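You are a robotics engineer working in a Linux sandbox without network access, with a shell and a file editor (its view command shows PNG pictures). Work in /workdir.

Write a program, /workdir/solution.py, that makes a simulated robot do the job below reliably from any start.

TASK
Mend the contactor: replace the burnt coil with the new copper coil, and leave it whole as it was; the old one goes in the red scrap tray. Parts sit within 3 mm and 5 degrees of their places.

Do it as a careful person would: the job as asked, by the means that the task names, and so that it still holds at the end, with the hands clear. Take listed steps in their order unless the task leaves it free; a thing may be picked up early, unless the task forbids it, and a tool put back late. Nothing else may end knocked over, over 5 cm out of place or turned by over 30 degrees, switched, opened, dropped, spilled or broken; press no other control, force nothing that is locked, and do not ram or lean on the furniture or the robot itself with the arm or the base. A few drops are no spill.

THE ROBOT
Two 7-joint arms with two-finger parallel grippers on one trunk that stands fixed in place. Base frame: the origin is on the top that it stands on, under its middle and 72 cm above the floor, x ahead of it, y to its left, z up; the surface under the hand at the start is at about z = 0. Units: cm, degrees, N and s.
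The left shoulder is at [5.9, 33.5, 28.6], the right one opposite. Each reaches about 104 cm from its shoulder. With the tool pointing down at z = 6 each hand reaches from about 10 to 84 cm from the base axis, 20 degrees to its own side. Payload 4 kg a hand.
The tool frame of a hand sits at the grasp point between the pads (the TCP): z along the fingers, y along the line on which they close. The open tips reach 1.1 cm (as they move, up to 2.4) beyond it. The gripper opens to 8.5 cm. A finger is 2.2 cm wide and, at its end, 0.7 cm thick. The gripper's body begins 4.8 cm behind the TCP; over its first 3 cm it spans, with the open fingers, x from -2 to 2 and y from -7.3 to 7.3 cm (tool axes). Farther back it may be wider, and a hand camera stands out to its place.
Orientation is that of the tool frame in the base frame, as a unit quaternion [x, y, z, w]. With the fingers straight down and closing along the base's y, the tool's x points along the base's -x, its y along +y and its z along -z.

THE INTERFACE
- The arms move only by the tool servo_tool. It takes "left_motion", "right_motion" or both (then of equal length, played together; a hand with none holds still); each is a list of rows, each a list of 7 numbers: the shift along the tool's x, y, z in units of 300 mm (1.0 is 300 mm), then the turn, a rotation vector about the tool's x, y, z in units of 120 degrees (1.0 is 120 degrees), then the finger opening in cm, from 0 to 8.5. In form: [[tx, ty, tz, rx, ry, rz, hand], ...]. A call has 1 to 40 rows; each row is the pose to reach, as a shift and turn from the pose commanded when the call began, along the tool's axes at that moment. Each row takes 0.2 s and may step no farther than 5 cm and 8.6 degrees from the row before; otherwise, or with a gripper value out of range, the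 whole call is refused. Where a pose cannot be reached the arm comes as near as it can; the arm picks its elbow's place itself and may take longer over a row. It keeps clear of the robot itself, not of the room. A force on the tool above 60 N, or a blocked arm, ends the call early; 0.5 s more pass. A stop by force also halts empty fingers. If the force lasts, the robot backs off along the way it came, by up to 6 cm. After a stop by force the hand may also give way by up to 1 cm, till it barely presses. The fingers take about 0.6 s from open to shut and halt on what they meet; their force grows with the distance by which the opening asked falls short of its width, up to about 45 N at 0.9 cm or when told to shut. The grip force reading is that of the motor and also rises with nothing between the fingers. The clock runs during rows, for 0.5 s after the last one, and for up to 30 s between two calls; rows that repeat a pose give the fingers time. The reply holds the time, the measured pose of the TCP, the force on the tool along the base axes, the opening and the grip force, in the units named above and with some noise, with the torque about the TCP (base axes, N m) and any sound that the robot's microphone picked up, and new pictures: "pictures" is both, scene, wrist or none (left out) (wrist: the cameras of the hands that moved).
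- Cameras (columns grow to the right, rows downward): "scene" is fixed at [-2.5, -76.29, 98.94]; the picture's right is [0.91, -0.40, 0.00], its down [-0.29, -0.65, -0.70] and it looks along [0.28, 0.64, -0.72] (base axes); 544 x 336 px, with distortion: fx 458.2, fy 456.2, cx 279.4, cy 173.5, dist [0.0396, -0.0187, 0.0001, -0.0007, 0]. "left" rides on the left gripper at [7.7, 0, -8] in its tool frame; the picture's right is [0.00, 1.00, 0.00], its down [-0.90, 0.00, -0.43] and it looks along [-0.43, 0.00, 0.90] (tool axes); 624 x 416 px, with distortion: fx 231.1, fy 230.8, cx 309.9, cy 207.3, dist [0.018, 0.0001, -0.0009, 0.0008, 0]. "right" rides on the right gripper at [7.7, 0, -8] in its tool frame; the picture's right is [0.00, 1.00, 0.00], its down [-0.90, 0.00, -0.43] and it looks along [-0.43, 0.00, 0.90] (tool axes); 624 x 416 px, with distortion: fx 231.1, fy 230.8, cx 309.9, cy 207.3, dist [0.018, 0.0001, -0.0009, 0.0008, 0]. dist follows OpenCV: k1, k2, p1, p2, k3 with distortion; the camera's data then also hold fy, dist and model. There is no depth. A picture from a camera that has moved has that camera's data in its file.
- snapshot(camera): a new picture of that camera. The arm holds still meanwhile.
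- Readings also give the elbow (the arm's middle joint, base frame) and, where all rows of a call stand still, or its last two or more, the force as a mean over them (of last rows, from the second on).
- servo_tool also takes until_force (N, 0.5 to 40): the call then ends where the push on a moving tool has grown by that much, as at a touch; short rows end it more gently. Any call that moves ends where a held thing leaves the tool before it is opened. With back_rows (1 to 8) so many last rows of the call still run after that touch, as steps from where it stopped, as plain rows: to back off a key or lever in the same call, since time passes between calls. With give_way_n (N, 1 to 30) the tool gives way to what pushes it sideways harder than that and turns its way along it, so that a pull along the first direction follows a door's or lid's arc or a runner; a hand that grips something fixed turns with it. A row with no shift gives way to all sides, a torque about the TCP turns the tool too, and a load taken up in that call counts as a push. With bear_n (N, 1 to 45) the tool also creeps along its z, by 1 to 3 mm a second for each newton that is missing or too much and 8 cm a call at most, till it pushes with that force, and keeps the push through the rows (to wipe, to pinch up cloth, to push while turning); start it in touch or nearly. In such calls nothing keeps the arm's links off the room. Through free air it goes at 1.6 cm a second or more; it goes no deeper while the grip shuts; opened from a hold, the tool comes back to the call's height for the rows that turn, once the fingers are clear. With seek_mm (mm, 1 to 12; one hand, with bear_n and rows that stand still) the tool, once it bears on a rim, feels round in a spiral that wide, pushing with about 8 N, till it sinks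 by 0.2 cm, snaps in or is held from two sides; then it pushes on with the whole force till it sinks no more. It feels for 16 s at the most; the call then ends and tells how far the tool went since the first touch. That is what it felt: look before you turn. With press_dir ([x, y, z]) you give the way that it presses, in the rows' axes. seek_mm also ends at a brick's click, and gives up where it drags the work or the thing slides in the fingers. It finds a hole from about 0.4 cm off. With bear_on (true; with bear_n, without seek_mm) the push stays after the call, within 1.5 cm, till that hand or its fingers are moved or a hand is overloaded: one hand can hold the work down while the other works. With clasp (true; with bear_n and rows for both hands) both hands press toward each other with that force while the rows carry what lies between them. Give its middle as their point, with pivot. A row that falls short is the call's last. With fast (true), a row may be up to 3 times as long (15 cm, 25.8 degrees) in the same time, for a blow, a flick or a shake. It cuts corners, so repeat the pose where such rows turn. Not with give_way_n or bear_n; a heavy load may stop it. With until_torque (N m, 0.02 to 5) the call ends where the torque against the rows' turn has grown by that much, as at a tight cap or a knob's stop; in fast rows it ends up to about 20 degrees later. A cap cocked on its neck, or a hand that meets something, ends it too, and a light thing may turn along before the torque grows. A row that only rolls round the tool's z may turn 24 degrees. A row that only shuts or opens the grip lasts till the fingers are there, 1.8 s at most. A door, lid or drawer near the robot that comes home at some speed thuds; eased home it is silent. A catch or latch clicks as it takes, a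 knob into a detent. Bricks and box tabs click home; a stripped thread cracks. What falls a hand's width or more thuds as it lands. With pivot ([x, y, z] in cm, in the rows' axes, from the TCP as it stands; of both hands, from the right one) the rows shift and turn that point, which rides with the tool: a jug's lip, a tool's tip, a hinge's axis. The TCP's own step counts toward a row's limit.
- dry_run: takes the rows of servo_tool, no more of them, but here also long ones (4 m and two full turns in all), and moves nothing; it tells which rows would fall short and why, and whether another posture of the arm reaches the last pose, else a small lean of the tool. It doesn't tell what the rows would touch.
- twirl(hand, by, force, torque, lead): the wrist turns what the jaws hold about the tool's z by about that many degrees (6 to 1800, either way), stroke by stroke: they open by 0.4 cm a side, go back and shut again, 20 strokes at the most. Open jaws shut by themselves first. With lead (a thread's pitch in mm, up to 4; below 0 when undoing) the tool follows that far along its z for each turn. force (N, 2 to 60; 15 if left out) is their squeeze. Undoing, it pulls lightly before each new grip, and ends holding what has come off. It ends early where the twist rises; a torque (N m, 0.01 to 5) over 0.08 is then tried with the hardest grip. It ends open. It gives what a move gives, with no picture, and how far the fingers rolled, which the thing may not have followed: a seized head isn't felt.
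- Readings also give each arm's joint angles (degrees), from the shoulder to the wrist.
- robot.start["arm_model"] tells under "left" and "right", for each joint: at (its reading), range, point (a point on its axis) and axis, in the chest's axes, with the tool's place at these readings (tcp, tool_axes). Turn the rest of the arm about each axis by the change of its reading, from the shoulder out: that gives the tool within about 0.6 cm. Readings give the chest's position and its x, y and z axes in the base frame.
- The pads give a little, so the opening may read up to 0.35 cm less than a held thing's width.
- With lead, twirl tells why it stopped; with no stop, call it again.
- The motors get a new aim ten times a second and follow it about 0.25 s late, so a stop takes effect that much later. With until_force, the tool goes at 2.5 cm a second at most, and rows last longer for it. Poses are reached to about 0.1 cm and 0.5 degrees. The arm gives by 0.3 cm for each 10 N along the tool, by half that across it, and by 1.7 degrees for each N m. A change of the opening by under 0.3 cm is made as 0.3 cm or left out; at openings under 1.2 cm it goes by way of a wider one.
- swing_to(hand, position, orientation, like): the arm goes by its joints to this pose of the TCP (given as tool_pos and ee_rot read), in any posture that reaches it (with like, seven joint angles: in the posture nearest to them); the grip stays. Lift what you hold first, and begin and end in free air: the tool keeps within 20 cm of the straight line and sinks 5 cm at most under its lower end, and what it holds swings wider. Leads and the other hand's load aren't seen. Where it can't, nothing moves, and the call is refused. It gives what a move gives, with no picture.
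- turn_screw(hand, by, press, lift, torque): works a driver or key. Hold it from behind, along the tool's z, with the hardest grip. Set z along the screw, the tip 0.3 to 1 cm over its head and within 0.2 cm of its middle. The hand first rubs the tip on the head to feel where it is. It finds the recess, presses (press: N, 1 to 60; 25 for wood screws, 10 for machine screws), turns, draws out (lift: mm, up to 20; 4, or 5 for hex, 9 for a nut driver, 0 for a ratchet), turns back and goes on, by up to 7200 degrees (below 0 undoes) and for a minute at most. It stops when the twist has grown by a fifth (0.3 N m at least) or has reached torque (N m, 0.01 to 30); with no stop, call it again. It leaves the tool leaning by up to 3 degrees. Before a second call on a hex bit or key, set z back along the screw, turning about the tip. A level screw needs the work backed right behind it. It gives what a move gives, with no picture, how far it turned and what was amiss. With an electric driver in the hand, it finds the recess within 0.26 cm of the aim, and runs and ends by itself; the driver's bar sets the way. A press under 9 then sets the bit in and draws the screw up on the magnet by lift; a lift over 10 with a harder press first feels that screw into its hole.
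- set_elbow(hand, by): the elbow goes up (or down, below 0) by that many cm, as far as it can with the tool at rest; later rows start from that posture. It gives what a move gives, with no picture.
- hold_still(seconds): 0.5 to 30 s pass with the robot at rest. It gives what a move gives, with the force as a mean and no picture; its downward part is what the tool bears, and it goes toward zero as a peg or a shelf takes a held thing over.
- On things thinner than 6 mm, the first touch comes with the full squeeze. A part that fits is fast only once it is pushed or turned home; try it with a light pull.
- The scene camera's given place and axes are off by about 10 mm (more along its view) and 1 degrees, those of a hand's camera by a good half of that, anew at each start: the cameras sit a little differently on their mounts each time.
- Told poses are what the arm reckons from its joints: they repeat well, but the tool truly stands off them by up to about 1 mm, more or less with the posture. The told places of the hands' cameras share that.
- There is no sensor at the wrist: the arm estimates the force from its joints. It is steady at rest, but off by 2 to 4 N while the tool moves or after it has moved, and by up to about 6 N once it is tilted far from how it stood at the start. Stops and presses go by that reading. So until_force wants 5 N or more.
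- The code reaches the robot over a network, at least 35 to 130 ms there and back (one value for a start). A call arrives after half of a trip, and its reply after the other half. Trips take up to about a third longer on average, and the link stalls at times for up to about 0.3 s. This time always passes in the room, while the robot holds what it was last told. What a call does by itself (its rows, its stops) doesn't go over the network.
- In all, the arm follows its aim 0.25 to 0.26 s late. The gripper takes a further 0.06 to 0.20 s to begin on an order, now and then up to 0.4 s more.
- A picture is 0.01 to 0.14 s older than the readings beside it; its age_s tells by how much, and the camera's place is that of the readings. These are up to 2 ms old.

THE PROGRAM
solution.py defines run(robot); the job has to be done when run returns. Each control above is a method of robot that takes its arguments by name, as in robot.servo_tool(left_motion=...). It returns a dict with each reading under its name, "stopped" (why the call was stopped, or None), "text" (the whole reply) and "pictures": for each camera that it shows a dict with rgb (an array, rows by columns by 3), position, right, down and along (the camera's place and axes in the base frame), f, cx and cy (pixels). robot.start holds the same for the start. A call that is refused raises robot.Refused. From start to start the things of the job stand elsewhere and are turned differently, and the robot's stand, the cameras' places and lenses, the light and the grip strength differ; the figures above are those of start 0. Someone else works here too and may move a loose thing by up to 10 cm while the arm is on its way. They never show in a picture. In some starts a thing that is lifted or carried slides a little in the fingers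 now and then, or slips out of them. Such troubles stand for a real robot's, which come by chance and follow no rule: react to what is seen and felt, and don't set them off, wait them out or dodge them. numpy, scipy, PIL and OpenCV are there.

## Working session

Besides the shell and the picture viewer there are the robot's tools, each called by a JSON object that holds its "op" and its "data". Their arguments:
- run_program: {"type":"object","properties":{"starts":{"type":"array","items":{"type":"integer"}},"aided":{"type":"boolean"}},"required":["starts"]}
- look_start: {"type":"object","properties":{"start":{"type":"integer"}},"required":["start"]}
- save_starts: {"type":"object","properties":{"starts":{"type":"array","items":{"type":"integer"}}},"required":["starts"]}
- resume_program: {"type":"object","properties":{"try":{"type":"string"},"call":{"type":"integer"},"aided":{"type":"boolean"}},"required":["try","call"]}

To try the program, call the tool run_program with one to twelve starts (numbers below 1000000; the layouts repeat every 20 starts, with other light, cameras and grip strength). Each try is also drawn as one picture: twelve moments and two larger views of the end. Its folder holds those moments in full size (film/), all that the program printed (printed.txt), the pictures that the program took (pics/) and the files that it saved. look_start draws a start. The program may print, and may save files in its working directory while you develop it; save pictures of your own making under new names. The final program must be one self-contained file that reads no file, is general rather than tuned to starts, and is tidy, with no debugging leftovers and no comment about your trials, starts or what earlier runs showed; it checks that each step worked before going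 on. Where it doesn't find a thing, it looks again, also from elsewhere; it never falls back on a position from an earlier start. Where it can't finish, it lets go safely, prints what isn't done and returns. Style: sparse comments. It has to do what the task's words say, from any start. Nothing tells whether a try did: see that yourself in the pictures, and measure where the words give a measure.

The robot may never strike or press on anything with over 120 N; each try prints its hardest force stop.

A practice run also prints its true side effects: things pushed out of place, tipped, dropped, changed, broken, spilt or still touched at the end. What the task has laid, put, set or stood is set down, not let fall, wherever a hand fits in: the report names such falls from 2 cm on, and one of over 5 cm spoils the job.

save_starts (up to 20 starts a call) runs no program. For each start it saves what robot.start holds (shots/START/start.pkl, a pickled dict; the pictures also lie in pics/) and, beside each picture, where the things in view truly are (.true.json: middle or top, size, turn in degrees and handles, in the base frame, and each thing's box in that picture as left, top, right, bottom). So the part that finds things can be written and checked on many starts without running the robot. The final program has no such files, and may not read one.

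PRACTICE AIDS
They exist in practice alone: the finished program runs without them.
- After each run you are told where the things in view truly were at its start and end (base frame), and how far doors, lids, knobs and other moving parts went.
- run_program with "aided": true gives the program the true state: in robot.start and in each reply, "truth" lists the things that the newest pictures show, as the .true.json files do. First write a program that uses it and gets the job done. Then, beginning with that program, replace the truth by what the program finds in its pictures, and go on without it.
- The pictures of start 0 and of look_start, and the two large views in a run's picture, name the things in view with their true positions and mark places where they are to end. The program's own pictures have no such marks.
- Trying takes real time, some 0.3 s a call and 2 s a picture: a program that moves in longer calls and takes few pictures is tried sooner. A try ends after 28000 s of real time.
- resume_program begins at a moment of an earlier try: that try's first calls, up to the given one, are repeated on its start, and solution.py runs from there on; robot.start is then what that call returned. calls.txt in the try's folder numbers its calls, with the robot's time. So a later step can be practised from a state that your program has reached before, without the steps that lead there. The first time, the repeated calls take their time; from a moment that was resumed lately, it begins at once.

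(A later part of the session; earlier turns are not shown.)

```bash
cd /workdir; cat src/60_bench.py
```

```text
# ---------------------------------------------------------------- knowing where everything is

class Bench:
    def __init__(self, robot):
        self.arms = [Arm(robot, 'right'), Arm(robot, 'left')]
        self.board = Thing('board', BOARD)
        self.base = Thing('contactor base', BASE)
        self.tray = Thing('scrap tray', TRAY)
        self.head = Part('head', HEAD, (7.6, 5.6, 6.8), seat=7.05, lead=1.3, depth=0.7)
        self.spring = Part('spring', SPRING, (2.72, 2.72, 2.0), seat=6.26, lead=0.45, depth=0.3)
        self.old = Part('burnt coil', BURNT_COIL, (3.8, 4.4, 3.2), seat=4.08, lead=2.25, depth=-0.1)
        self.new = Part('new coil', NEW_COIL, (3.8, 4.4, 3.2), seat=4.08, lead=2.25, depth=-0.1)
        self.parts = [self.head, self.spring, self.old, self.new]
        self.things = [self.base, self.tray, *self.parts]
        self.print = None

    def other(self, arm):
        return self.arms[arm is self.arms[0]]

    def all_known(self):
        return all(thing.pose for thing in self.things)

    def screens(self, but):
        """What may hide a thing."""
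        return [(thing.shape, thing.pose) for thing in self.things
                if thing.pose and thing is not but and thing.shape.opaque]

    def clutter(self):
        """What may be mistaken for a thing that is sought."""
        return [(LABEL, self.board.pose), (LEAFLET, self.board.pose @ LEAFLET_PLACE),
                *((part.solid, part.pose) for part in self.parts if part.pose)]

    def obstacles(self, but):
        solids = [(thing.solid, thing.pose) for thing in self.things if thing.pose and thing is not but]
        if self.board.pose:
            solids += [(BOARD, self.board.pose), (LEAFLET, self.board.pose @ LEAFLET_PLACE)]
        return solids + [(DESK, Pose())]

    def clear(self, shape, pose, margin, but=None):
        return all(clearance(shape, pose, *obstacle) > margin for obstacle in [*self.obstacles(but), (TRUNK, Pose())])

    def level(self, places):
        """The height of the flat surface under each place."""
        level = np.zeros(places.shape[:-1])
        for thing, z in ((self.board, 0), (self.tray, 0.4), (self.base, PLATE_TOP)):
            if thing.pose:
                inside = (np.abs(thing.pose.inverse()(places)) < thing.shape.size / 2)[..., :2].all(axis=-1)
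                level = np.where(inside, BOARD_TOP + z, level)
        return level

    def seated(self, part):
        if not (part.pose and self.base.pose) or self.arm.load is part:
            return False
        seat = self.base.pose @ part.seat
        pose = part.pose if part is self.head else part.twin_near(part.pose, seat.R)
        return pose.near(seat, 0.5, 5) and abs(pose.p[2] - seat.p[2]) < 0.25

    def resting_on(self, part, thing):
        """Whether a part that is not in the hand has its middle over the thing."""
        if not (part.pose and thing.pose) or self.arm.load is part:
            return False
        return (np.abs(thing.pose.inverse()(part.pose.p)) < thing.shape.size / 2 - 1.5)[:2].all()

    def in_the_way(self, part):
        """Whether a part lies on or against the contactor's body."""
        return self.arm.load is not part and clearance(part.solid, part.pose, HEAD, self.base.pose @ self.head.seat) < 0.3

    # ---- moving about

    def roomy(self, arm, pose):
        """Whether the hand is well clear of everything, and its load too, even if that slides down."""
        bodies = [(gripper(arm.gap, whole=True), pose)]
        bodies += [(arm.load.solid, pose @ arm.in_hand + -slide * UP) for slide in (0, 1.8) if arm.load]
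        return all(clearance(*body, *obstacle) > 1.4 for body in bodies for obstacle in self.obstacles(arm.load))

    def way(self, arm, goal):
        """The ends of the way from the hand to a goal, raised till it clears everything."""
        lowest = min(arm.aim.p[2], goal.p[2], 24) if self.all_known() else 22 if arm.load else 17
        for height in np.arange(lowest, 24.5, 0.5):
            ends = [pose.at_height(max(height, pose.p[2])) for pose in (arm.aim, goal)]
            if all(self.roomy(arm, pose) for pose in arm.between(*ends)):
                break
        return ends

    def go(self, arm, goal):
        start, end = self.way(arm, goal)
        arm.glide(start)
        arm.travel(end)
        arm.glide(goal)

    def park(self, arm):
        if not arm.parked:
            if arm.outward * arm.aim.p[1] < 44:
                self.go(arm, arm.doorstep)
            self.go(arm, pointing_down([21, 57 * arm.outward, 22], 45 * arm.outward))
            arm.parked = True

    def use(self, arm):
        self.park(self.other(arm))
        self.arm = arm
        if arm.parked:
            arm.travel(arm.doorstep)

    def look_round(self, place, count):
        """Pictures of a place from up to count sides."""
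        views = []
        for arm in [self.arm] if self.arm.load else [self.arm, self.other(self.arm)]:
            for yaw, pitch in ((0, 0), (60, 0), (-55, 0), (120, 0), (0, -20), (0, 20), (45, 20), (180, 0)):
                poses = [pointing_down(place, yaw * arm.outward, pitch).backed(distance) for distance in (11, 14, 17, 20)]
                pose = next((each for each in poses if each.p[2] > 19 * bool(arm.load) and self.roomy(arm, each)), None)
                if (len(views) < count and pose and arm.model.posture(pose) is not None
                        and self.clear(gripper(arm.gap, whole=True), pose, 1.4, arm.load)):
                    self.use(arm)
                    self.go(arm, pose)
                    views.append(arm.look())
        return views

    # ---- getting the bearings

    def find_contactor(self):
        tiles = lattice(np.arange(18, 52, 7.5), np.arange(-30, 35, 7.5), [BOARD_TOP])
        for yaws, x, y in (([0], 30, 22), (range(-90, 90, 6), 34, 14), (range(-90, 90, 6), 26, 12)):
            for arm in self.arms:
                self.use(arm)
                arm.travel(pointing_down([x, y * arm.outward, 24]))
                guesses = [Pose(tile, turn('z', yaw)) for tile in tiles for yaw in yaws]
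                seen = search(CONTACTOR, guesses, shifts_within(3.75, 0.75), [arm.look()], spread=UPRIGHT)
                if seen.edges > 0.45 and seen.colour > 0.6 and seen.length > 300:
                    return seen.pose.at_height(BOARD_TOP)
        raise Setback('the contactor is not in sight')

    def calibrate(self, arm, rough):
        """Finds how the hand's camera sits, from the contactor as seen from several sides."""
        self.use(arm)
        views = []
        for shift, yaw, pitch in (([2, 0, 19], 0, 0), ([0, 0, 15], 50, 0), ([0, 0, 15], -45, 0), ([-2, 0, 15], 0, -20)):
            pose = pointing_down(rough.p + shift, yaw * arm.outward, pitch)
            if arm.model.posture(pose) is not None:
                arm.travel(pose)
                views.append(arm.look())
        places = [search(CONTACTOR, [rough], shifts_within(3, 0.5, 2), [view], spread=UPRIGHT).pose.p for view in views]
        rows = np.vstack([np.hstack([np.eye(3), -view.camera.R]) for view in views] + [[0, 0, 10, 0, 0, 0]])
        first = np.linalg.lstsq(rows, np.r_[np.ravel(places), 10 * BOARD_TOP], rcond=None)[0]
        arm.mount.correct(np.r_[first[3:], 0, 0, 0])
        pose = fit(CONTACTOR, Pose(first[:3], rough.R).at_height(BOARD_TOP), views,
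                   reaches=(8, 6, 5, 4, 3, 2, 2, 1.5), mount=arm.mount)
        if len(views) < 3 or Sighting(CONTACTOR, pose, views).edges < 0.6:
            arm.mount.correct(-arm.mount.error)
            raise Setback(f'the {arm.side} camera could not be set true')
        return pose, views

    def take_bearings(self):
        for arm in self.arms:
            if not arm.parked:
                arm.unfold()
        pose, views = self.find_contactor(), []
        for arm in (self.arm, self.other(self.arm)):
            pose, more = self.calibrate(arm, pose)
            views += more
        self.base.pose = pose
        for part in (self.head, self.spring, self.old):
            part.pose = pose @ part.seat
        self.print = lettering(self.head.pose, views[-len(more)])
        self.board.pose = search(BOARD, [pose], shifts_within(8), views, self.screens(None)).pose
        for thing in (self.tray, self.new):
            self.find(thing, views[::2])

    # ---- keeping track

    def standing(self, thing, pose):
        """The pose laid flat on the surface under it, where it is nearly so."""
        if thing not in self.parts:
            return pose
        axis = np.abs(pose.R[2]).argmax()
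        up = pose.R[:, axis] * np.sign(pose.R[2, axis])
        if thing is self.spring and axis < 2:
            up = unit(UP - pose.R[:, 2] * pose.R[2, 2])
        R = from_vector(unit(np.cross(up, UP)) * np.radians(lean_of(up))) @ pose.R
        heights = [self.level(pose.p) + thing.half[axis]]
        if axis == 2 and np.linalg.norm((pose.p - self.base.pose.p)[:2]) < 0.4:
            heights.append((self.base.pose @ thing.seat).p[2])
        flat = [Pose(pose.p, R).at_height(z) for z in heights]
        return next((each for each in flat if each.near(pose, 0.25, 5)), None)

    def confirm(self, thing, views, reach=0.8):
        """Looks for a thing near its known pose: True if it is there, None if that place is hidden."""
        others = self.screens(thing)
        seen = Sighting(thing.shape, thing.pose, views, others)
        if seen.length < 0.3 * Sighting(thing.shape, thing.pose, views).length or seen.length < 50:
            return None
        spread = RESTING if self.standing(thing, thing.pose) else np.array([0.1, 0.1, 0.1, 0.02, 0.02, 0.02])
        seen = best_of(refine(thing.shape, thing.pose, views, others, spread, reaches=(4, 3, 2, 1.5)),
                       search(thing.shape, [thing.pose], shifts_within(reach, 0.2), views, others, spread))
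        if seen.sure:
            self.note(thing, seen.pose, views)
        return seen.sure

    def note(self, thing, pose, views):
        """Records a pose; the head's lettering tells which way round it lies, and the base takes its parts along."""
        if thing is self.head and not self.seated(thing):
            pose = thing.twin_near(pose, (thing.pose or thing.last_seen).R)
            patterns = [lettering(pose, view) for view in views if pose.R[:, 2] @ unit(view.camera.p - pose.p) > 0.6]
            if sum((pattern[::-1] - pattern) @ self.print for pattern in patterns) > 0.25:
                pose = pose @ Pose(R=turn('z', 180))
        if thing is self.base:
            thing.pose = before = thing.pose or thing.last_seen
            if pose.R[:, 0] @ before.R[:, 0] < 0:
                pose = pose @ Pose(R=turn('z', 180))
            for part in filter(self.seated, self.parts):
                part.pose = pose @ before.inverse() @ part.pose
        thing.pose = thing.tidy(pose) if thing in self.parts else pose

    def check(self, thing, view):
        """Insists that a thing is still where it was, as far as the picture tells."""
        if self.confirm(thing, [view]) is False:
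            thing.lose()
            raise Setback(f'the {thing.name} is not where it was')

    def inspect(self, part, view):
        """Insists that a part which was let go lies as it was put."""
        others = self.screens(part)
        seen = refine(part.shape, part.pose, [view], others, np.array([0.3, 0.3, 0.3, 0.05, 0.05, 0.1]))
        if not seen.sure or not seen.pose.near(part.pose, 0.45, 8):
            part.lose()
            raise Setback(f'the {part.name} did not stay as it was put')
        self.check(part, view)

    def check_load(self, view):
        """Sees how the held part sits between the fingers; tells whether that is as it was."""
        arm, part = self.arm, self.arm.load
        tool, before, askew = arm.pose, arm.in_hand, arm.askew
        seen = refine(part.shape, part.pose, [view], (), np.array([0.5, 0.02, 0.5, 1e-3, 1e-3, 1e-3]), axes=tool.R)
        swung = [tool @ Pose(before.p + slide * UP, turn('y', pitch) @ before.R)
                 for slide in np.arange(0, part.half[2] + 0.1, 1.1) for pitch in range(-30, 31, 6)]
        slid = search(part.shape, swung, shifts_within(1.2, 0.2)[:, [0, 2, 1]] @ tool.R.T, [view], (),
                      np.array([0.5, 0.05, 0.5, 0.01, 0.1, 0.01]), axes=tool.R)
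        if slid.edges > seen.edges + 0.1 and slid.merit > seen.merit:
            seen = slid
        if seen.sure:
            part.pose, arm.in_hand = seen.pose, tool.inverse() @ seen.pose
        meant = part.twin_near(arm.hold.grip.tool.inverse(), arm.in_hand.R)
        arm.askew |= not (seen.sure and arm.in_hand.near(meant, 1.0, 8))
        return arm.askew == askew and arm.in_hand.near(before, 0.6, 5)

    def identify(self, thing, place, views, thorough=False):
        """The best sighting of a thing about a place: lying flat, or if thorough in any pose."""
        others = self.screens(thing)
        level = self.level(place) if thing in self.parts else BOARD_TOP
        guesses = [Pose(place, R).at_height(level + thing.height(R)) for R in thing.rests]
        shifts = shifts_within(0.2 * thing.shape.size.max() + 1.2, 0.5)
        best = search(thing.shape, guesses, shifts, views, others, tries=5 if thorough else 2)
        if thorough and thing in self.parts and best.edges < 0.7:
            guesses = [Pose(place, R) for R in thing.rests + thing.leans]
            best = best_of(best, search(thing.shape, guesses, shifts_within(1.5, 0.5, 1.5), views, others, FREE, 25))
        return best

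    def believable(self, thing, seen, views):
        """Whether enough of a sighting is in view, and it takes no other thing's room."""
        if not seen.sure or seen.edges < 0.52 or seen.length < 0.35 * Sighting(thing.shape, seen.pose, views).length:
            return False
        return thing not in self.parts or self.clear(Shape().box(1, 1, -0.5, 0.5), seen.pose, -0.6, thing)

    def places(self, thing):
        """Where a thing's middle may be: on a flat surface, or higher up on the contactor."""
        grid = self.board.pose(lattice(np.arange(-26, 14, 0.8), np.arange(-48, 48, 0.8), [0]))
        grid[:, 2] = self.level(grid)
        raised = grid[grid[:, 2] > BOARD_TOP + 1]
        return np.vstack([grid] + [raised + z * UP for z in np.arange(1, 7.5)]) + max(thing.half.min(), 1) * UP

    def suspects(self, thing, places, views, count):
        """Places at which the pictures hint at a thing, with its best sighting there; the likeliest first."""
        found = [(place, self.identify(thing, place, views))
                 for place in seeds(thing.shape, places, views, self.clutter(), count)]
        return sorted(found, key=lambda item: -item[1].edges - 0.5 * item[1].colour)

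    def find(self, thing, views=()):
        """Searches for a thing: round where it was last seen, then all over the board and beside it."""
        lookouts = [(thing.last_seen.p * [1, 1, 0] + 8 * UP, 2)] if thing.last_seen else []
        lookouts += [(self.board.pose([x, y, 8]), 1) for x in (0, -9) for y in (-14, 14, -30, 30, 0)]
        views, places, tried = list(views), self.places(thing), []
        for lookout in [None] * bool(views) + lookouts:
            views = self.look_round(*lookout) if lookout else views
            suspects = self.suspects(thing, places, views, 6) if views else []
            for place, seen in suspects[:2]:
                if len(views) > 2 and self.believable(thing, seen, views):
                    return self.note(thing, self.standing(thing, seen.pose) or seen.pose, views)
                if len(tried) < 10 and all(np.linalg.norm(place - each) > 2.5 for each in tried):
                    tried.append(place)
                    close = self.look_round(place, 3 if thing in self.parts else 1)
                    near = places[np.linalg.norm(places - place, axis=1) < 4]
                    for spot in seeds(thing.shape, near, close, self.clutter(), 1):
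                        seen = self.identify(thing, spot, close, thorough=True)
                        if self.believable(thing, seen, close):
                            return self.note(thing, self.standing(thing, seen.pose) or seen.pose, close)
        raise Defeat(f'the {thing.name} is not to be found')

    def review(self):
        """Finds what is lost and, if the hands are free, makes sure of the rest."""
        for thing in sorted(self.things, key=lambda each: each is not self.base and bool(each.pose)):
            inside = thing in (self.spring, self.old, self.new) and self.seated(thing) and self.seated(self.head)
            if thing.pose and not (inside or self.arm.load):
                if self.confirm(thing, self.look_round(thing.pose.p, 1)) is False:
                    thing.lose()
            if not thing.pose:
                self.find(thing)
```

```bash
cd /workdir; cat src/65_plan.py src/70_job.py
```

```text
# ---------------------------------------------------------------- choosing grips and places

Hold = collections.namedtuple('Hold', 'arm grip opening')
Goal = collections.namedtuple('Goal', 'kind places stances')


class Planner:
    def __init__(self, bench):
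        self.bench = bench

    def seat(self, part):
        seat = self.bench.base.pose @ part.seat
        twins = part.twins[:1] if part is self.bench.head else part.twins
        return [Goal('seat', [(0, seat.p - part.half[2] * UP)], [seat.R @ twin for twin in twins])]

    def scrap(self, part):
        return [Goal('scrap', [(abs(y), self.bench.tray.pose([0, y, 0.4])) for y in (0, -2, 2)], part.stances)]

    def aside(self, part):
        """Free places on the board near the contactor; upright is best, then lying, then upside down."""
        bench, places = self.bench, []
        for place in bench.board.pose(lattice(np.arange(-7, 7.1, 1.0), np.arange(-32, 32.1, 0.5), [0])):
            pose = Pose(place + part.half[2] * UP, bench.base.pose.R)
            rooms = {thing: clearance(part.solid, pose, thing.solid, thing.pose)
                     for thing in bench.things if thing.pose and thing is not part}
            if min(rooms.values()) > 2.2:
                crowding = sum(max((7 if thing in bench.parts else 3) - room, 0) for thing, room in rooms.items())
                places.append((np.linalg.norm(place - bench.base.pose.p) + 3 * crowding, place))
        spots = []
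        for cost, place in sorted(places, key=lambda item: item[0]):
            if len(spots) < 6 and all(np.linalg.norm(place - spot) > 4 for _, spot in spots):
                spots.append((cost, place))
        return [Goal('aside', spots, [R for R in part.stances if abs(part.tipped(R) - tipped) < 1])
                for tipped in (0, 90, 180)]

    @staticmethod
    def effort(arm, tool):
        stretch = np.linalg.norm((tool.p - arm.model.shoulder)[:2])
        return lean_of(-tool.R[:, 2]) + 0.1 * angle_of(tool.R @ DOWN) + max(stretch - 60, 0)

    def workable(self, hold, tool, part):
        """Whether the hand can come along its fingers to a pose, and open and shut there."""
        states = [(hold.grip.width, tool), (hold.opening, tool), (hold.opening, tool.backed(3))]
        return (all(self.bench.clear(gripper(gap, whole=True), pose, 0.2, part) for gap, pose in states)
                and all(hold.arm.model.posture(pose) is not None for pose in (tool, tool.backed(APPROACH))))

    def landings(self, hold, part, in_hand, goal):
        """Poses in which the held part might be put down at the goal, the easiest first."""
        if goal.kind == 'seat' and not hold.grip.square:
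            return []
        grip, hand = in_hand.inverse(), gripper(hold.grip.width, whole=True)
        stances = [Pose(part.height(R) * UP, R) for R in goal.stances]
        costs = [(cost + self.effort(hold.arm, stance @ grip + place) + 0.1 * angle_of(stance.R @ part.pose.R.T),
                  stance + place)
                 for stance in stances if underside(hand, stance @ grip) > 0.2 for cost, place in goal.places]
        return [pose for _, pose in sorted(costs, key=lambda item: item[0])[:60]]

    def landing(self, hold, part, in_hand, goal):
        for pose in self.landings(hold, part, in_hand, goal):
            free = goal.kind != 'aside' or all(clearance(part.solid, pose, thing.solid, thing.pose) > 1.5
                                               for thing in self.bench.things if thing.pose and thing is not part)
            if free and self.workable(hold, pose @ in_hand.inverse(), part):
                return pose
        return None

    def hold_for(self, part, goals):
        """The easiest way to take a part that allows it to be put down at the first possible goal."""
        bench, options = self.bench, []
        latched = part is bench.head and bench.seated(part)
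        for grip, arm in itertools.product(part.grips, bench.arms):
            tool = part.pose @ grip.tool
            if underside(gripper(grip.width, whole=True), tool) > 0.2:
                cost = grip.cost + self.effort(arm, tool) + 10 * (arm is not bench.arm)
                if latched and grip.square and not self.foothold(bench.other(arm), tool):
                    cost += 100
                options += [(cost + extra, Hold(arm, grip, min(grip.width + play, 8.5)))
                            for play, extra in ((1.8, 0), (0.8, 10))]
        holds = [hold for _, hold in sorted(options, key=lambda item: item[0])]
        takes = functools.cache(lambda hold: self.workable(hold, part.pose @ hold.grip.tool, part))
        for goal, hold in itertools.product(goals, holds):
            if (hold.grip.square or goal.kind != 'seat' and not latched) and takes(hold):
                if self.landing(hold, part, hold.grip.tool.inverse(), goal):
                    return hold
        raise Setback(f'no hand can get at the {part.name}')

    def foothold(self, helper, tool):
        """A pose in which the shut fingers of one hand bear on the base plate, clear of the other at tool."""
        bench, hand, puller = self.bench, gripper(0.0, whole=True), gripper(5.6, whole=True)
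        out = helper.outward
        for lean, bearing, yaw in itertools.product((38, 44, 50), (50, 62), (8, 0, 30)):
            R = from_vector(np.radians(lean) * turn('z', bearing * out)[:, 1]) @ turn('z', yaw * out) @ DOWN
            pose = Pose(bench.base.pose([3.0, 5.0 * out, PLATE_TOP + 1.3]), R).backed(fingertip(0))
            way = [pose, pose.backed(4), *helper.between(helper.doorstep, pose.backed(8))]
            if (all(bench.clear(hand, each, 0.2) and clearance(hand, each, puller, tool) > 0.8 for each in way)
                    and all(helper.model.posture(each) is not None for each in (pose, pose.backed(8)))):
                return pose
        return None


# ---------------------------------------------------------------- the job

MOST_REPEATS = 4
MOST_MOVES = 50


class Repair:
    def __init__(self, robot):
        self.bench = bench = Bench(robot)
        self.planner = Planner(bench)
        self.stack = [bench.new, bench.spring, bench.head]
        self.latched = False

    def fitted(self):
        return list(itertools.takewhile(self.bench.seated, self.stack if self.latched else self.stack[:2]))

    def next_move(self):
        """The part to move now and where it may go, best first; None when all is done."""
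        bench, planner, fitted = self.bench, self.planner, self.fitted()
        loose = [part for part in self.stack if part not in fitted]
        in_the_way = [part for part in loose[::-1] if bench.in_the_way(part)]
        if in_the_way:
            part, goals = in_the_way[0], []
        elif not bench.resting_on(bench.old, bench.tray):
            part, goals = bench.old, planner.scrap(bench.old)
        elif loose:
            part, goals = loose[0], planner.seat(loose[0])
        else:
            return None
        if bench.arm.load and (bench.arm.load is not part or bench.arm.askew and part in self.stack):
            part, goals = bench.arm.load, []
        return part, goals + planner.aside(part)

    # ---- taking a part

    def take(self, part, goals):
        bench, hold = self.bench, self.planner.hold_for(part, goals)
        arm, axes = hold.arm, part.pose.R

        def sighted():
            bench.check(part, arm.look())
            return part.twin_near(part.pose, axes) @ hold.grip.tool

        bench.use(arm)
        bench.go(arm, (part.pose @ hold.grip.tool).backed(APPROACH))
        arm.move(opening=hold.opening)
        tool, arm.hold = sighted(), hold
        arm.glide(tool.backed(APPROACH))
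        if not arm.feel(tool, 10, step=1.0):
            raise Setback(f'the hand met something on its way to the {part.name}')
        tool = sighted()
        if not arm.aim.near(tool, 0.4, 8):
            raise Setback(f'the {part.name} has moved')
        arm.glide(tool)
        arm.move(opening=hold.grip.width - 0.35 if part.round else 0, hold=3)
        if abs(arm.gap - hold.grip.width) > 0.3:
            raise Setback(f'the fingers missed the {part.name}')
        held = arm.pose.inverse() @ part.pose
        arm.in_hand = Pose(held.p * [1, 0, 1], part.twin_near(hold.grip.tool.inverse(), held.R).R)
        arm.load, arm.askew = part, False
        self.latched &= part is not bench.head
        self.lift(arm, part)

    def lift(self, arm, part):
        if not arm.feel(arm.aim + (part.lead + 0.3) * UP, 10, step=0.3):
            self.pull_off(arm, part)

    def pull_off(self, arm, part):
        """Pulls a part out of its seat while the other hand holds the base down."""
        helper, start = self.bench.other(arm), arm.pose
        foothold = self.planner.foothold(helper, start)
        try:
            if foothold:
                helper.travel(helper.doorstep)
                helper.move(opening=0)
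                helper.travel(foothold.backed(8))
                helper.glide(foothold)
                helper.press(30, bear_on=True)
            arm.move(start + 3.3 * UP, step=0.15)
            if not arm.pose.near(start + 3.3 * UP, 0.3, 3):
                arm.move(start)
                arm.let_go()
                raise Setback(f'the {part.name} does not come off')
        finally:
            if foothold:
                helper.move(foothold, step=0.4)
                helper.move(foothold.backed(8))
                helper.travel(helper.doorstep)
                helper.move(opening=8.5)
                self.bench.park(helper)

    # ---- putting it down

    def put(self, part, goals):
        """Carries the held part to the first goal that allows it; breaks off where it slides in the fingers."""
        bench, arm = self.bench, self.bench.arm
        for goal in goals:
            pose = self.planner.landing(arm.hold, part, arm.in_hand, goal)
            if pose:
                break
        else:
            raise Setback(f'there is no place for the {part.name}')
        for move, end in zip((arm.glide, arm.travel), bench.way(arm, pose @ arm.in_hand.inverse())):
            move(end)
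            view = arm.look()
            if not bench.check_load(view):
                return
        if goal.kind == 'seat':
            self.insert(arm, part, bench.base.pose.inverse() @ pose, view)
        else:
            if goal.kind == 'scrap':
                pose = self.follow(bench.tray, pose, view)
            self.set_down(arm, part, pose)
        arm.let_go()
        bench.inspect(part, arm.look())

    def follow(self, thing, pose, view):
        """Checks on a thing, and moves a pose along with it."""
        before = thing.pose.p
        self.bench.check(thing, view)
        return pose + (thing.pose.p - before) * [1, 1, 0]

    def set_down(self, arm, part, pose):
        tool = pose @ arm.in_hand.inverse()
        if arm.feel(tool + 0.8 * UP, 8, step=1.0):
            arm.move(tool + -1.5 * UP, step=0.25, until_force=6)
        part.pose = self.bench.standing(part, part.pose.at_height(pose.p[2])) or part.pose

    def insert(self, arm, part, seat, view):
        """Lines the part up with its seat, both seen in one picture, and pushes it home."""
        bench, clips = self.bench, part is self.bench.head

        def target():
            bench.check(bench.base, view)
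            home = bench.base.pose @ seat
            if part is bench.spring:
                bench.check(bench.new, view)
                home.p[:2] = bench.new.pose.p[:2]
            return home

        def is_home():
            low = part.pose.p[2] < home.p[2] + 0.22
            return arm.heard('snap') or low and not (clips and arm.feel(arm.pose + 0.6 * UP, 10, step=0.1))

        if not arm.feel(target() @ arm.in_hand.inverse() + (part.lead + 0.6) * UP, 8, step=1.0):
            raise Setback(f'the {part.name} met something above its seat')
        view = arm.look()
        if not bench.check_load(view):
            raise Setback(f'the {part.name} slid in the fingers')
        home = target()
        tool, force = home @ arm.in_hand.inverse(), 40 if clips else 6
        arm.glide(tool + (part.lead + 0.3) * UP, step=0.5)
        arm.move(tool + -(0.8 + 0.03 * force) * UP, step=0.2, until_force=force)
        if not is_home():
            arm.move(arm.pose + 0.1 * UP)
            arm.press(45 if clips else 12, seek_mm=4)
            if not is_home():
                raise Setback(f'the {part.name} does not go home')
        part.pose, self.latched = home, clips

    # ---- the whole

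    def recover(self):
        """Frees the hand and looks again; a load is set aside to be taken anew, unless something was lost."""
        bench, arm = self.bench, self.bench.arm
        arm.call('hold_still', seconds=1.0)
        if arm.load:
            arm.askew |= bench.all_known()
            self.lift(arm, arm.load)
        elif arm.hold:
            arm.let_go()
        else:
            arm.feel(arm.pose + 2 * UP, 15, step=1.0)
        bench.review()

    def work(self):
        bench, setbacks, troubled = self.bench, collections.Counter(), False
        for _ in range(MOST_MOVES):
            try:
                if not bench.board.pose:
                    bench.take_bearings()
                elif troubled:
                    self.recover()
                troubled = False
                move = self.next_move()
                if not move:
                    bench.review()
                    if not self.next_move():
                        return
                elif bench.arm.load:
                    self.put(*move)
                else:
                    self.take(*move)
            except Setback as setback:
                print(f'Setback: {setback}.')
                setbacks[str(setback)] += 1
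                troubled = True
                if setbacks[str(setback)] > MOST_REPEATS:
                    break
        raise Defeat('trying again did not help')

    def give_up(self):
        bench, arm = self.bench, self.bench.arm
        with contextlib.suppress(Setback):
            if arm.load and bench.base.pose:
                self.put(arm.load, self.planner.aside(arm.load))
        with contextlib.suppress(Setback):
            if arm.load:
                arm.move(arm.aim.at_height(0), step=0.5, until_force=6)
        with contextlib.suppress(Setback):
            if arm.hold:
                arm.let_go()
        if not bench.resting_on(bench.old, bench.tray):
            print('Not done: the burnt coil is not in the scrap tray.')
        for part in self.stack[len(self.fitted()):]:
            print(f'Not done: the {part.name} is not fitted in the mended contactor.')


def run(robot):
    repair = Repair(robot)
    try:
        repair.work()
        print('Done: the new coil is in, the contactor is closed and the burnt coil is in the scrap tray.')
    except Defeat as defeat:
        print(f'Stopped: {defeat}.')
        repair.give_up()
    for arm in repair.bench.arms:
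        with contextlib.suppress(Setback):
            repair.bench.park(arm)
```

```bash
cd /workdir; cat dev/h.py dev/wrap.py dev/sum.sh dev/lg.sh dev/p1.py dev/build.sh; ls runs | tail -30; ls runs/018* | head -30
```

```text
import sys,pickle,glob,os,time,json,warnings
warnings.simplefilter('ignore')
exec(''.join(open('/workdir/src/'+f).read() for f in sorted(os.listdir('/workdir/src'))))
exec(''.join(open('/workdir/dev/vis.py').readlines()[6:27]))
np.set_printoptions(suppress=True,precision=2,linewidth=200)
NAMES={'head':'contactor head','spring':'return spring','burnt coil':'burnt coil','new coil':'new copper coil','contactor base':'contactor base','scrap tray':'red scrap tray'}
class Rb: pass
def ypr(R): return Rotation.from_matrix(R).as_euler('ZYX',degrees=True).round(0)
def sg(s): return 'e%.2f c%.2f L%.0f'%(s.edges,s.colour,s.length) if s else '-'
def view(run,n):
    f='/workdir/runs/%s/%03d.pkl'%(run,n); d=pickle.load(open(f,'rb')); m=Mount(); m.correct(d['mount'])
    v=View(d['pic'],m,Pose(*d['tcp']),d['gap']); v.name=f; v.d=d; v.gap=d['gap']; v.tool=v.fingers[1]; v.raw=v.rgb.clip(0,255).astype(np.uint8)
    v.truth={t['name']:t for t in d['truth'] or [] if 'centre' in t}; return v
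_rb=Rb(); _rb.start=pickle.load(open('/workdir/shots/0/start.pkl','rb'))
def state(v):
    J=Repair(_rb); b=J.bench
    for t in b.things+[b.board]:
        if t.name in v.d['known']: t.pose=Pose(*v.d['known'][t.name])
    return J,b
def full(v,marks=(),gain=1):
    im=np.ascontiguousarray(v.raw[:,:,::-1])
    if gain!=1: im=(255*(im/255.)**(1/gain)).astype(np.uint8)
    for k,p in enumerate(marks): q=tuple(map(int,v.project(np.array(p,float)))); cv2.circle(im,q,9,(0,255,255),1); cv2.putText(im,str(k),(q[0]+9,q[1]),0,.4,(0,255,255),1)
    cv2.putText(im,v.name[14:-4],(3,14),0,0.45,(0,255,255),1); return im


# ======================= DEV WRAPPER =======================
import pickle, builtins, time as _time, traceback
np.set_printoptions(suppress=True,precision=2,linewidth=200)
MAXLOOK=110; KNOWN={}; N=[0]; LAST=[None]; T0=_time.process_time()
NAMES={'head':'contactor head','spring':'return spring','burnt coil':'burnt coil','new coil':'new copper coil','contactor base':'contactor base','scrap tray':'red scrap tray'}
def log(*a): open('log.txt','a').write(' '.join(map(str,a))+'\n')
def print(*a):
    log('!!!!',*a); builtins.print(*a)
def ypr(R): return Rotation.from_matrix(R).as_euler('ZYX',degrees=True).round(1)
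def _truth(r):
    for x in r.get('truth') or []:
        if 'centre' in x and x['name'] in NAMES.values():
            k=(x['centre'],x['yaw'],x['tilt'])
            if KNOWN.get(x['name'])!=k: log('      TRUTH',x['name'],*k)
            KNOWN[x['name']]=k
_call=Arm.call
def call(s,control,goal=None,**a):
    try: return _call(s,control,goal,**a)
    finally:
        r=s.reply
        if r is not LAST[0]:
            LAST[0]=r
            ex=[l for l in r['text'].split('\n') if not l.startswith(('left','right','chest','clock','stops so'))]
            o={k:v for k,v in a.items() if k in('until_force','bear_n','seek_mm','bear_on')}
            if control!='snapshot':
                log('t=%.0f cpu=%.0f'%(r['clock'],_time.process_time()-T0),s.side[0],control[:5],o or '','p',s.pose.p,'ypr',ypr(s.pose.R@DOWN),'err',(s.pose.p-goal.p) if goal else '','F',s.reading('contact_force'),'gap',s.gap,'elb',s.reading('elbow')[2],ex or '')
            _truth(r)
        else: log('REFUSED?',control,traceback.format_exc()[-300:])
Arm.call=call
_look=Arm.look
BENCH=[None]; SNAP=[None]
def look(s):
    v=_look(s); N[0]+=1; v.n=N[0]; b=BENCH[0]
    log('   LOOK',N[0],s.side)
    if N[0]>MAXLOOK: raise SystemExit('too many looks')
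    pickle.dump(dict(pic=SNAP[0]['pictures'][s.side],tcp=(s.pose.p,s.pose.R),truth=SNAP[0].get('truth'),gap=s.gap,side=s.side,mount=s.mount.error,
        known={t.name:(t.pose.p,t.pose.R) for t in b.things+[b.board] if t.pose},load=s.load and s.load.name),open('%03d.pkl'%N[0],'wb'))
    return v
Arm.look=look
_init=Bench.__init__
def init(s,robot): _init(s,robot); BENCH[0]=s
Bench.__init__=init
def vs(t):
    if not t.pose: return 'lost'
    k=KNOWN.get(NAMES.get(t.name))
    return '%s ypr %s'%(t.pose.p,ypr(t.pose.R))+(' d %s'%(t.pose.p-k[0]) if k else '')
_best=best_of; SEEN=[None]
def best_of(*a): SEEN[0]=_best(*a); return SEEN[0]
_refine=refine; REF=[]
def refine(*a,**k): r=_refine(*a,**k); REF.append(r); return r
def sg(s): return 'e%.2f c%.2f L%.0f'%(s.edges,s.colour,s.length) if s else '-'
def wrap(cls,name,pre=None,post=None):
    f=getattr(cls,name)
    def g(s,*a,**k):
        if pre: pre(s,*a,**k)
        n=len(REF); SEEN[0]=None; r=None
        try: r=f(s,*a,**k); return r
        finally:
            if post: post(s,r,REF[n:],*a,**k)
    setattr(cls,name,g)
wrap(Bench,'confirm',post=lambda s,r,R,t,v,*a:log('   confirm',t.name,r,sg(SEEN[0]),vs(t)))
wrap(Bench,'inspect',post=lambda s,r,R,t,v:log('   inspect',t.name,sg(R[0]),R[0].pose.p,ypr(R[0].pose.R)))
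wrap(Bench,'identify',post=lambda s,r,R,t,p,*a,**k:log('   identify',t.name,p,sg(r),r and r.pose.p,r and ypr(r.pose.R)))
wrap(Bench,'check_load',post=lambda s,r,R,v:log('   load',s.arm.load.name,sg(R[0]),'slid',sg(SEEN[0]),'ok',r,'askew',s.arm.askew,'in hand',s.arm.in_hand.p,np.degrees(to_vector(s.arm.in_hand.R@s.arm.load.twin_near(s.arm.hold.grip.tool.inverse(),s.arm.in_hand.R).R.T)),vs(s.arm.load)))
wrap(Bench,'find',pre=lambda s,t,*a:log('== FIND',t.name),post=lambda s,r,R,t,*a:log('   found',t.name,vs(t)))
wrap(Bench,'review',pre=lambda s:log('== REVIEW'))
wrap(Bench,'calibrate',post=lambda s,r,R,a,p:log('   mount',a.side,a.mount.error[:3],np.degrees(a.mount.error[3:]),r and r[0].p))
wrap(Planner,'hold_for',post=lambda s,r,R,p,g:r and log('   hold',r.arm.side,r.grip.width,r.grip.square,r.opening,ypr((p.pose@r.grip.tool).R@DOWN)))
wrap(Repair,'take',pre=lambda s,p,g:log('== TAKE',p.name,g[0].kind))
wrap(Repair,'put',pre=lambda s,p,g:log('== PUT',p.name,g[0].kind))
wrap(Repair,'pull_off',pre=lambda s,a,p:log('== PULL',p.name))
_run=run
def run(robot):
    _truth(robot.start)
    _snap=robot.snapshot
    def snap(**k):
        SNAP[0]=_snap(**k); _truth(SNAP[0])
        if not N[0]: log('snapkeys',list(SNAP[0]),SNAP[0].get('text'))
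        return SNAP[0]
    robot.snapshot=snap
    try: _run(robot)
    except Exception: log(traceback.format_exc()); raise
    log('END cpu %.0f'%(_time.process_time()-T0))
_lettering=lettering
def lettering(pose,view):
    r=_lettering(pose,view); p=BENCH[0].print
    if p is not None: log('   letters %.2f flipped %.2f'%(r@p,r[::-1]@p))
    return r
#!/bin/bash
# sum.sh run-prefix : compact story of each try
for d in /workdir/runs/$1*; do
 echo "## $(basename $d) looks=$(grep -c LOOK $d/log.txt) $(grep -o '^t=[0-9]*' $d/log.txt | tail -1) $(grep END $d/log.txt)"
 grep -E '^==|!!!!|seek_mm|Traceback|Error' $d/log.txt | sed -E 's/^t=.*seek_mm.*touch: /SEEK/; s/^t=.*seek_mm.*/SEEK/; s/== //; s/contactor //; s/ coil//; s/TAKE (\S+) \S+/T:\1/; s/PUT (\S+) (\S+)/P:\1>\2/; s/!!!! Done.*/DONE/' | tr '\n' ' ' | cut -c1-${W:-700}; echo
done
#!/bin/bash
# lg.sh run from-pattern nlines [occurrence]
f=/workdir/runs/$1/log.txt; n=$(grep -n "$2" $f | sed -n "${4:-1}p" | cut -d: -f1)
sed -n "$n,+$3p" $f | sed "s/cpu=[0-9]* //; s/ elb [0-9.]*//; s/{'until_force': \([0-9]*\)}/uf\1/; s/stopped in row \([0-9]*\) ([a-z]* hand): the force on the tool changed by as much as was asked/TOUCH r\1/; s/  */ /g" | cut -c1-${W:-190}
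import sys,pickle,os,time,json,glob
exec(''.join(open('/workdir/src/'+f).read() for f in sorted(os.listdir('/workdir/src'))))
np.set_printoptions(suppress=True,precision=1,linewidth=200)
def ypr(R): return Rotation.from_matrix(R).as_euler('ZYX',degrees=True).round(0)
class Rb: pass
def scene(n):
    rb=Rb(); rb.start=pickle.load(open(f'shots/{n}/start.pkl','rb'))
    T={}
    for f in glob.glob(f'shots/{n}/pics/*.true.json'):
        d=json.load(open(f)); d=d if isinstance(d,list) else d.get('things',d)
        for t in d:
            if 'centre' in t: T[t['name']]=t
    J=Repair(rb); b=J.bench
    c=np.array((T.get('contactor base') or T['contactor head'])['centre']); b.base.pose=Pose(c).at_height(.9); b.board.pose=b.base.pose+[.5,0,0]; b.tray.pose=b.base.pose+[2.5,-25,0]
    for p in (b.head,b.spring,b.old): p.pose=b.base.pose@p.seat
    t=T['new copper coil']; b.new.pose=Pose(t['centre'],turn('z',t['yaw']+90))
    return J
def play(J,tag=''):
    b=J.bench; out=[]
    for k in range(12):
        t=time.time(); m=J.next_move()
        if not m: break
        part,goals=m; h=J.planner.hold_for(part,goals); b.arm=h.arm; tool=part.pose@h.grip.tool; fh=''
        if part is b.head and b.seated(part):
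            f=J.planner.foothold(b.other(h.arm),tool); fh=' FOOT %s %s'%(f.p-b.base.pose.p,ypr(f.R@DOWN)) if f else ' NOFOOT'
        for g in goals:
            P=J.planner.landing(h,part,h.grip.tool.inverse(),g)
            if P: break
        part.pose=part.tidy(P); J.latched=part is b.head and g.kind=='seat'
        out.append('%s:%s%s y%d p%d>%s %s y%d p%d%s (%.0fs)'%(part.name[:3],h.arm.side[0],'' if h.grip.square else '*',*ypr(tool.R@DOWN)[:2],g.kind[:3],(P.p-b.base.pose.p)[:2] if g.kind!='seat' else '',*ypr((P@h.grip.tool).R@DOWN)[:2],fh,time.time()-t))
    print(tag,b.base.pose.p[:2],' | '.join(out))
if __name__=='__main__':
  for n in sys.argv[1:]:
    try: J=scene(n)
    except KeyError as e: print(n,'no truth',e); continue
    print('new at',J.bench.new.pose.p-J.bench.base.pose.p,end=' '); play(J,n)
#!/bin/bash
cd /workdir; cat src/*.py > solution.py
for f in "$@"; do cat dev/$f.py >> solution.py; done
python -c "import ast;ast.parse(open('solution.py').read())" && python -m pyflakes solution.py 2>/dev/null | head
010_start16
010_start17
010_start18
010_start19
010_start20
010_start40
010_start60
011_start60
012_start60
013_start60
014_start60
015_start60
016_start1
016_start60
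017_start1
017_start14
017_start60
017_start7
018_start100
018_start102
018_start103
018_start104
018_start105
018_start106
018_start108
018_start109
018_start110
018_start111
018_start112
018_start113
runs/018_start100:
001.pkl
002.pkl
003.pkl
004.pkl
005.pkl
006.pkl
007.pkl
008.pkl
009.pkl
010.pkl
011.pkl
012.pkl
013.pkl
014.pkl
015.pkl
016.pkl
017.pkl
018.pkl
019.pkl
020.pkl
021.pkl
022.pkl
023.pkl
024.pkl
025.pkl
026.pkl
027.pkl
028.pkl
029.pkl
```

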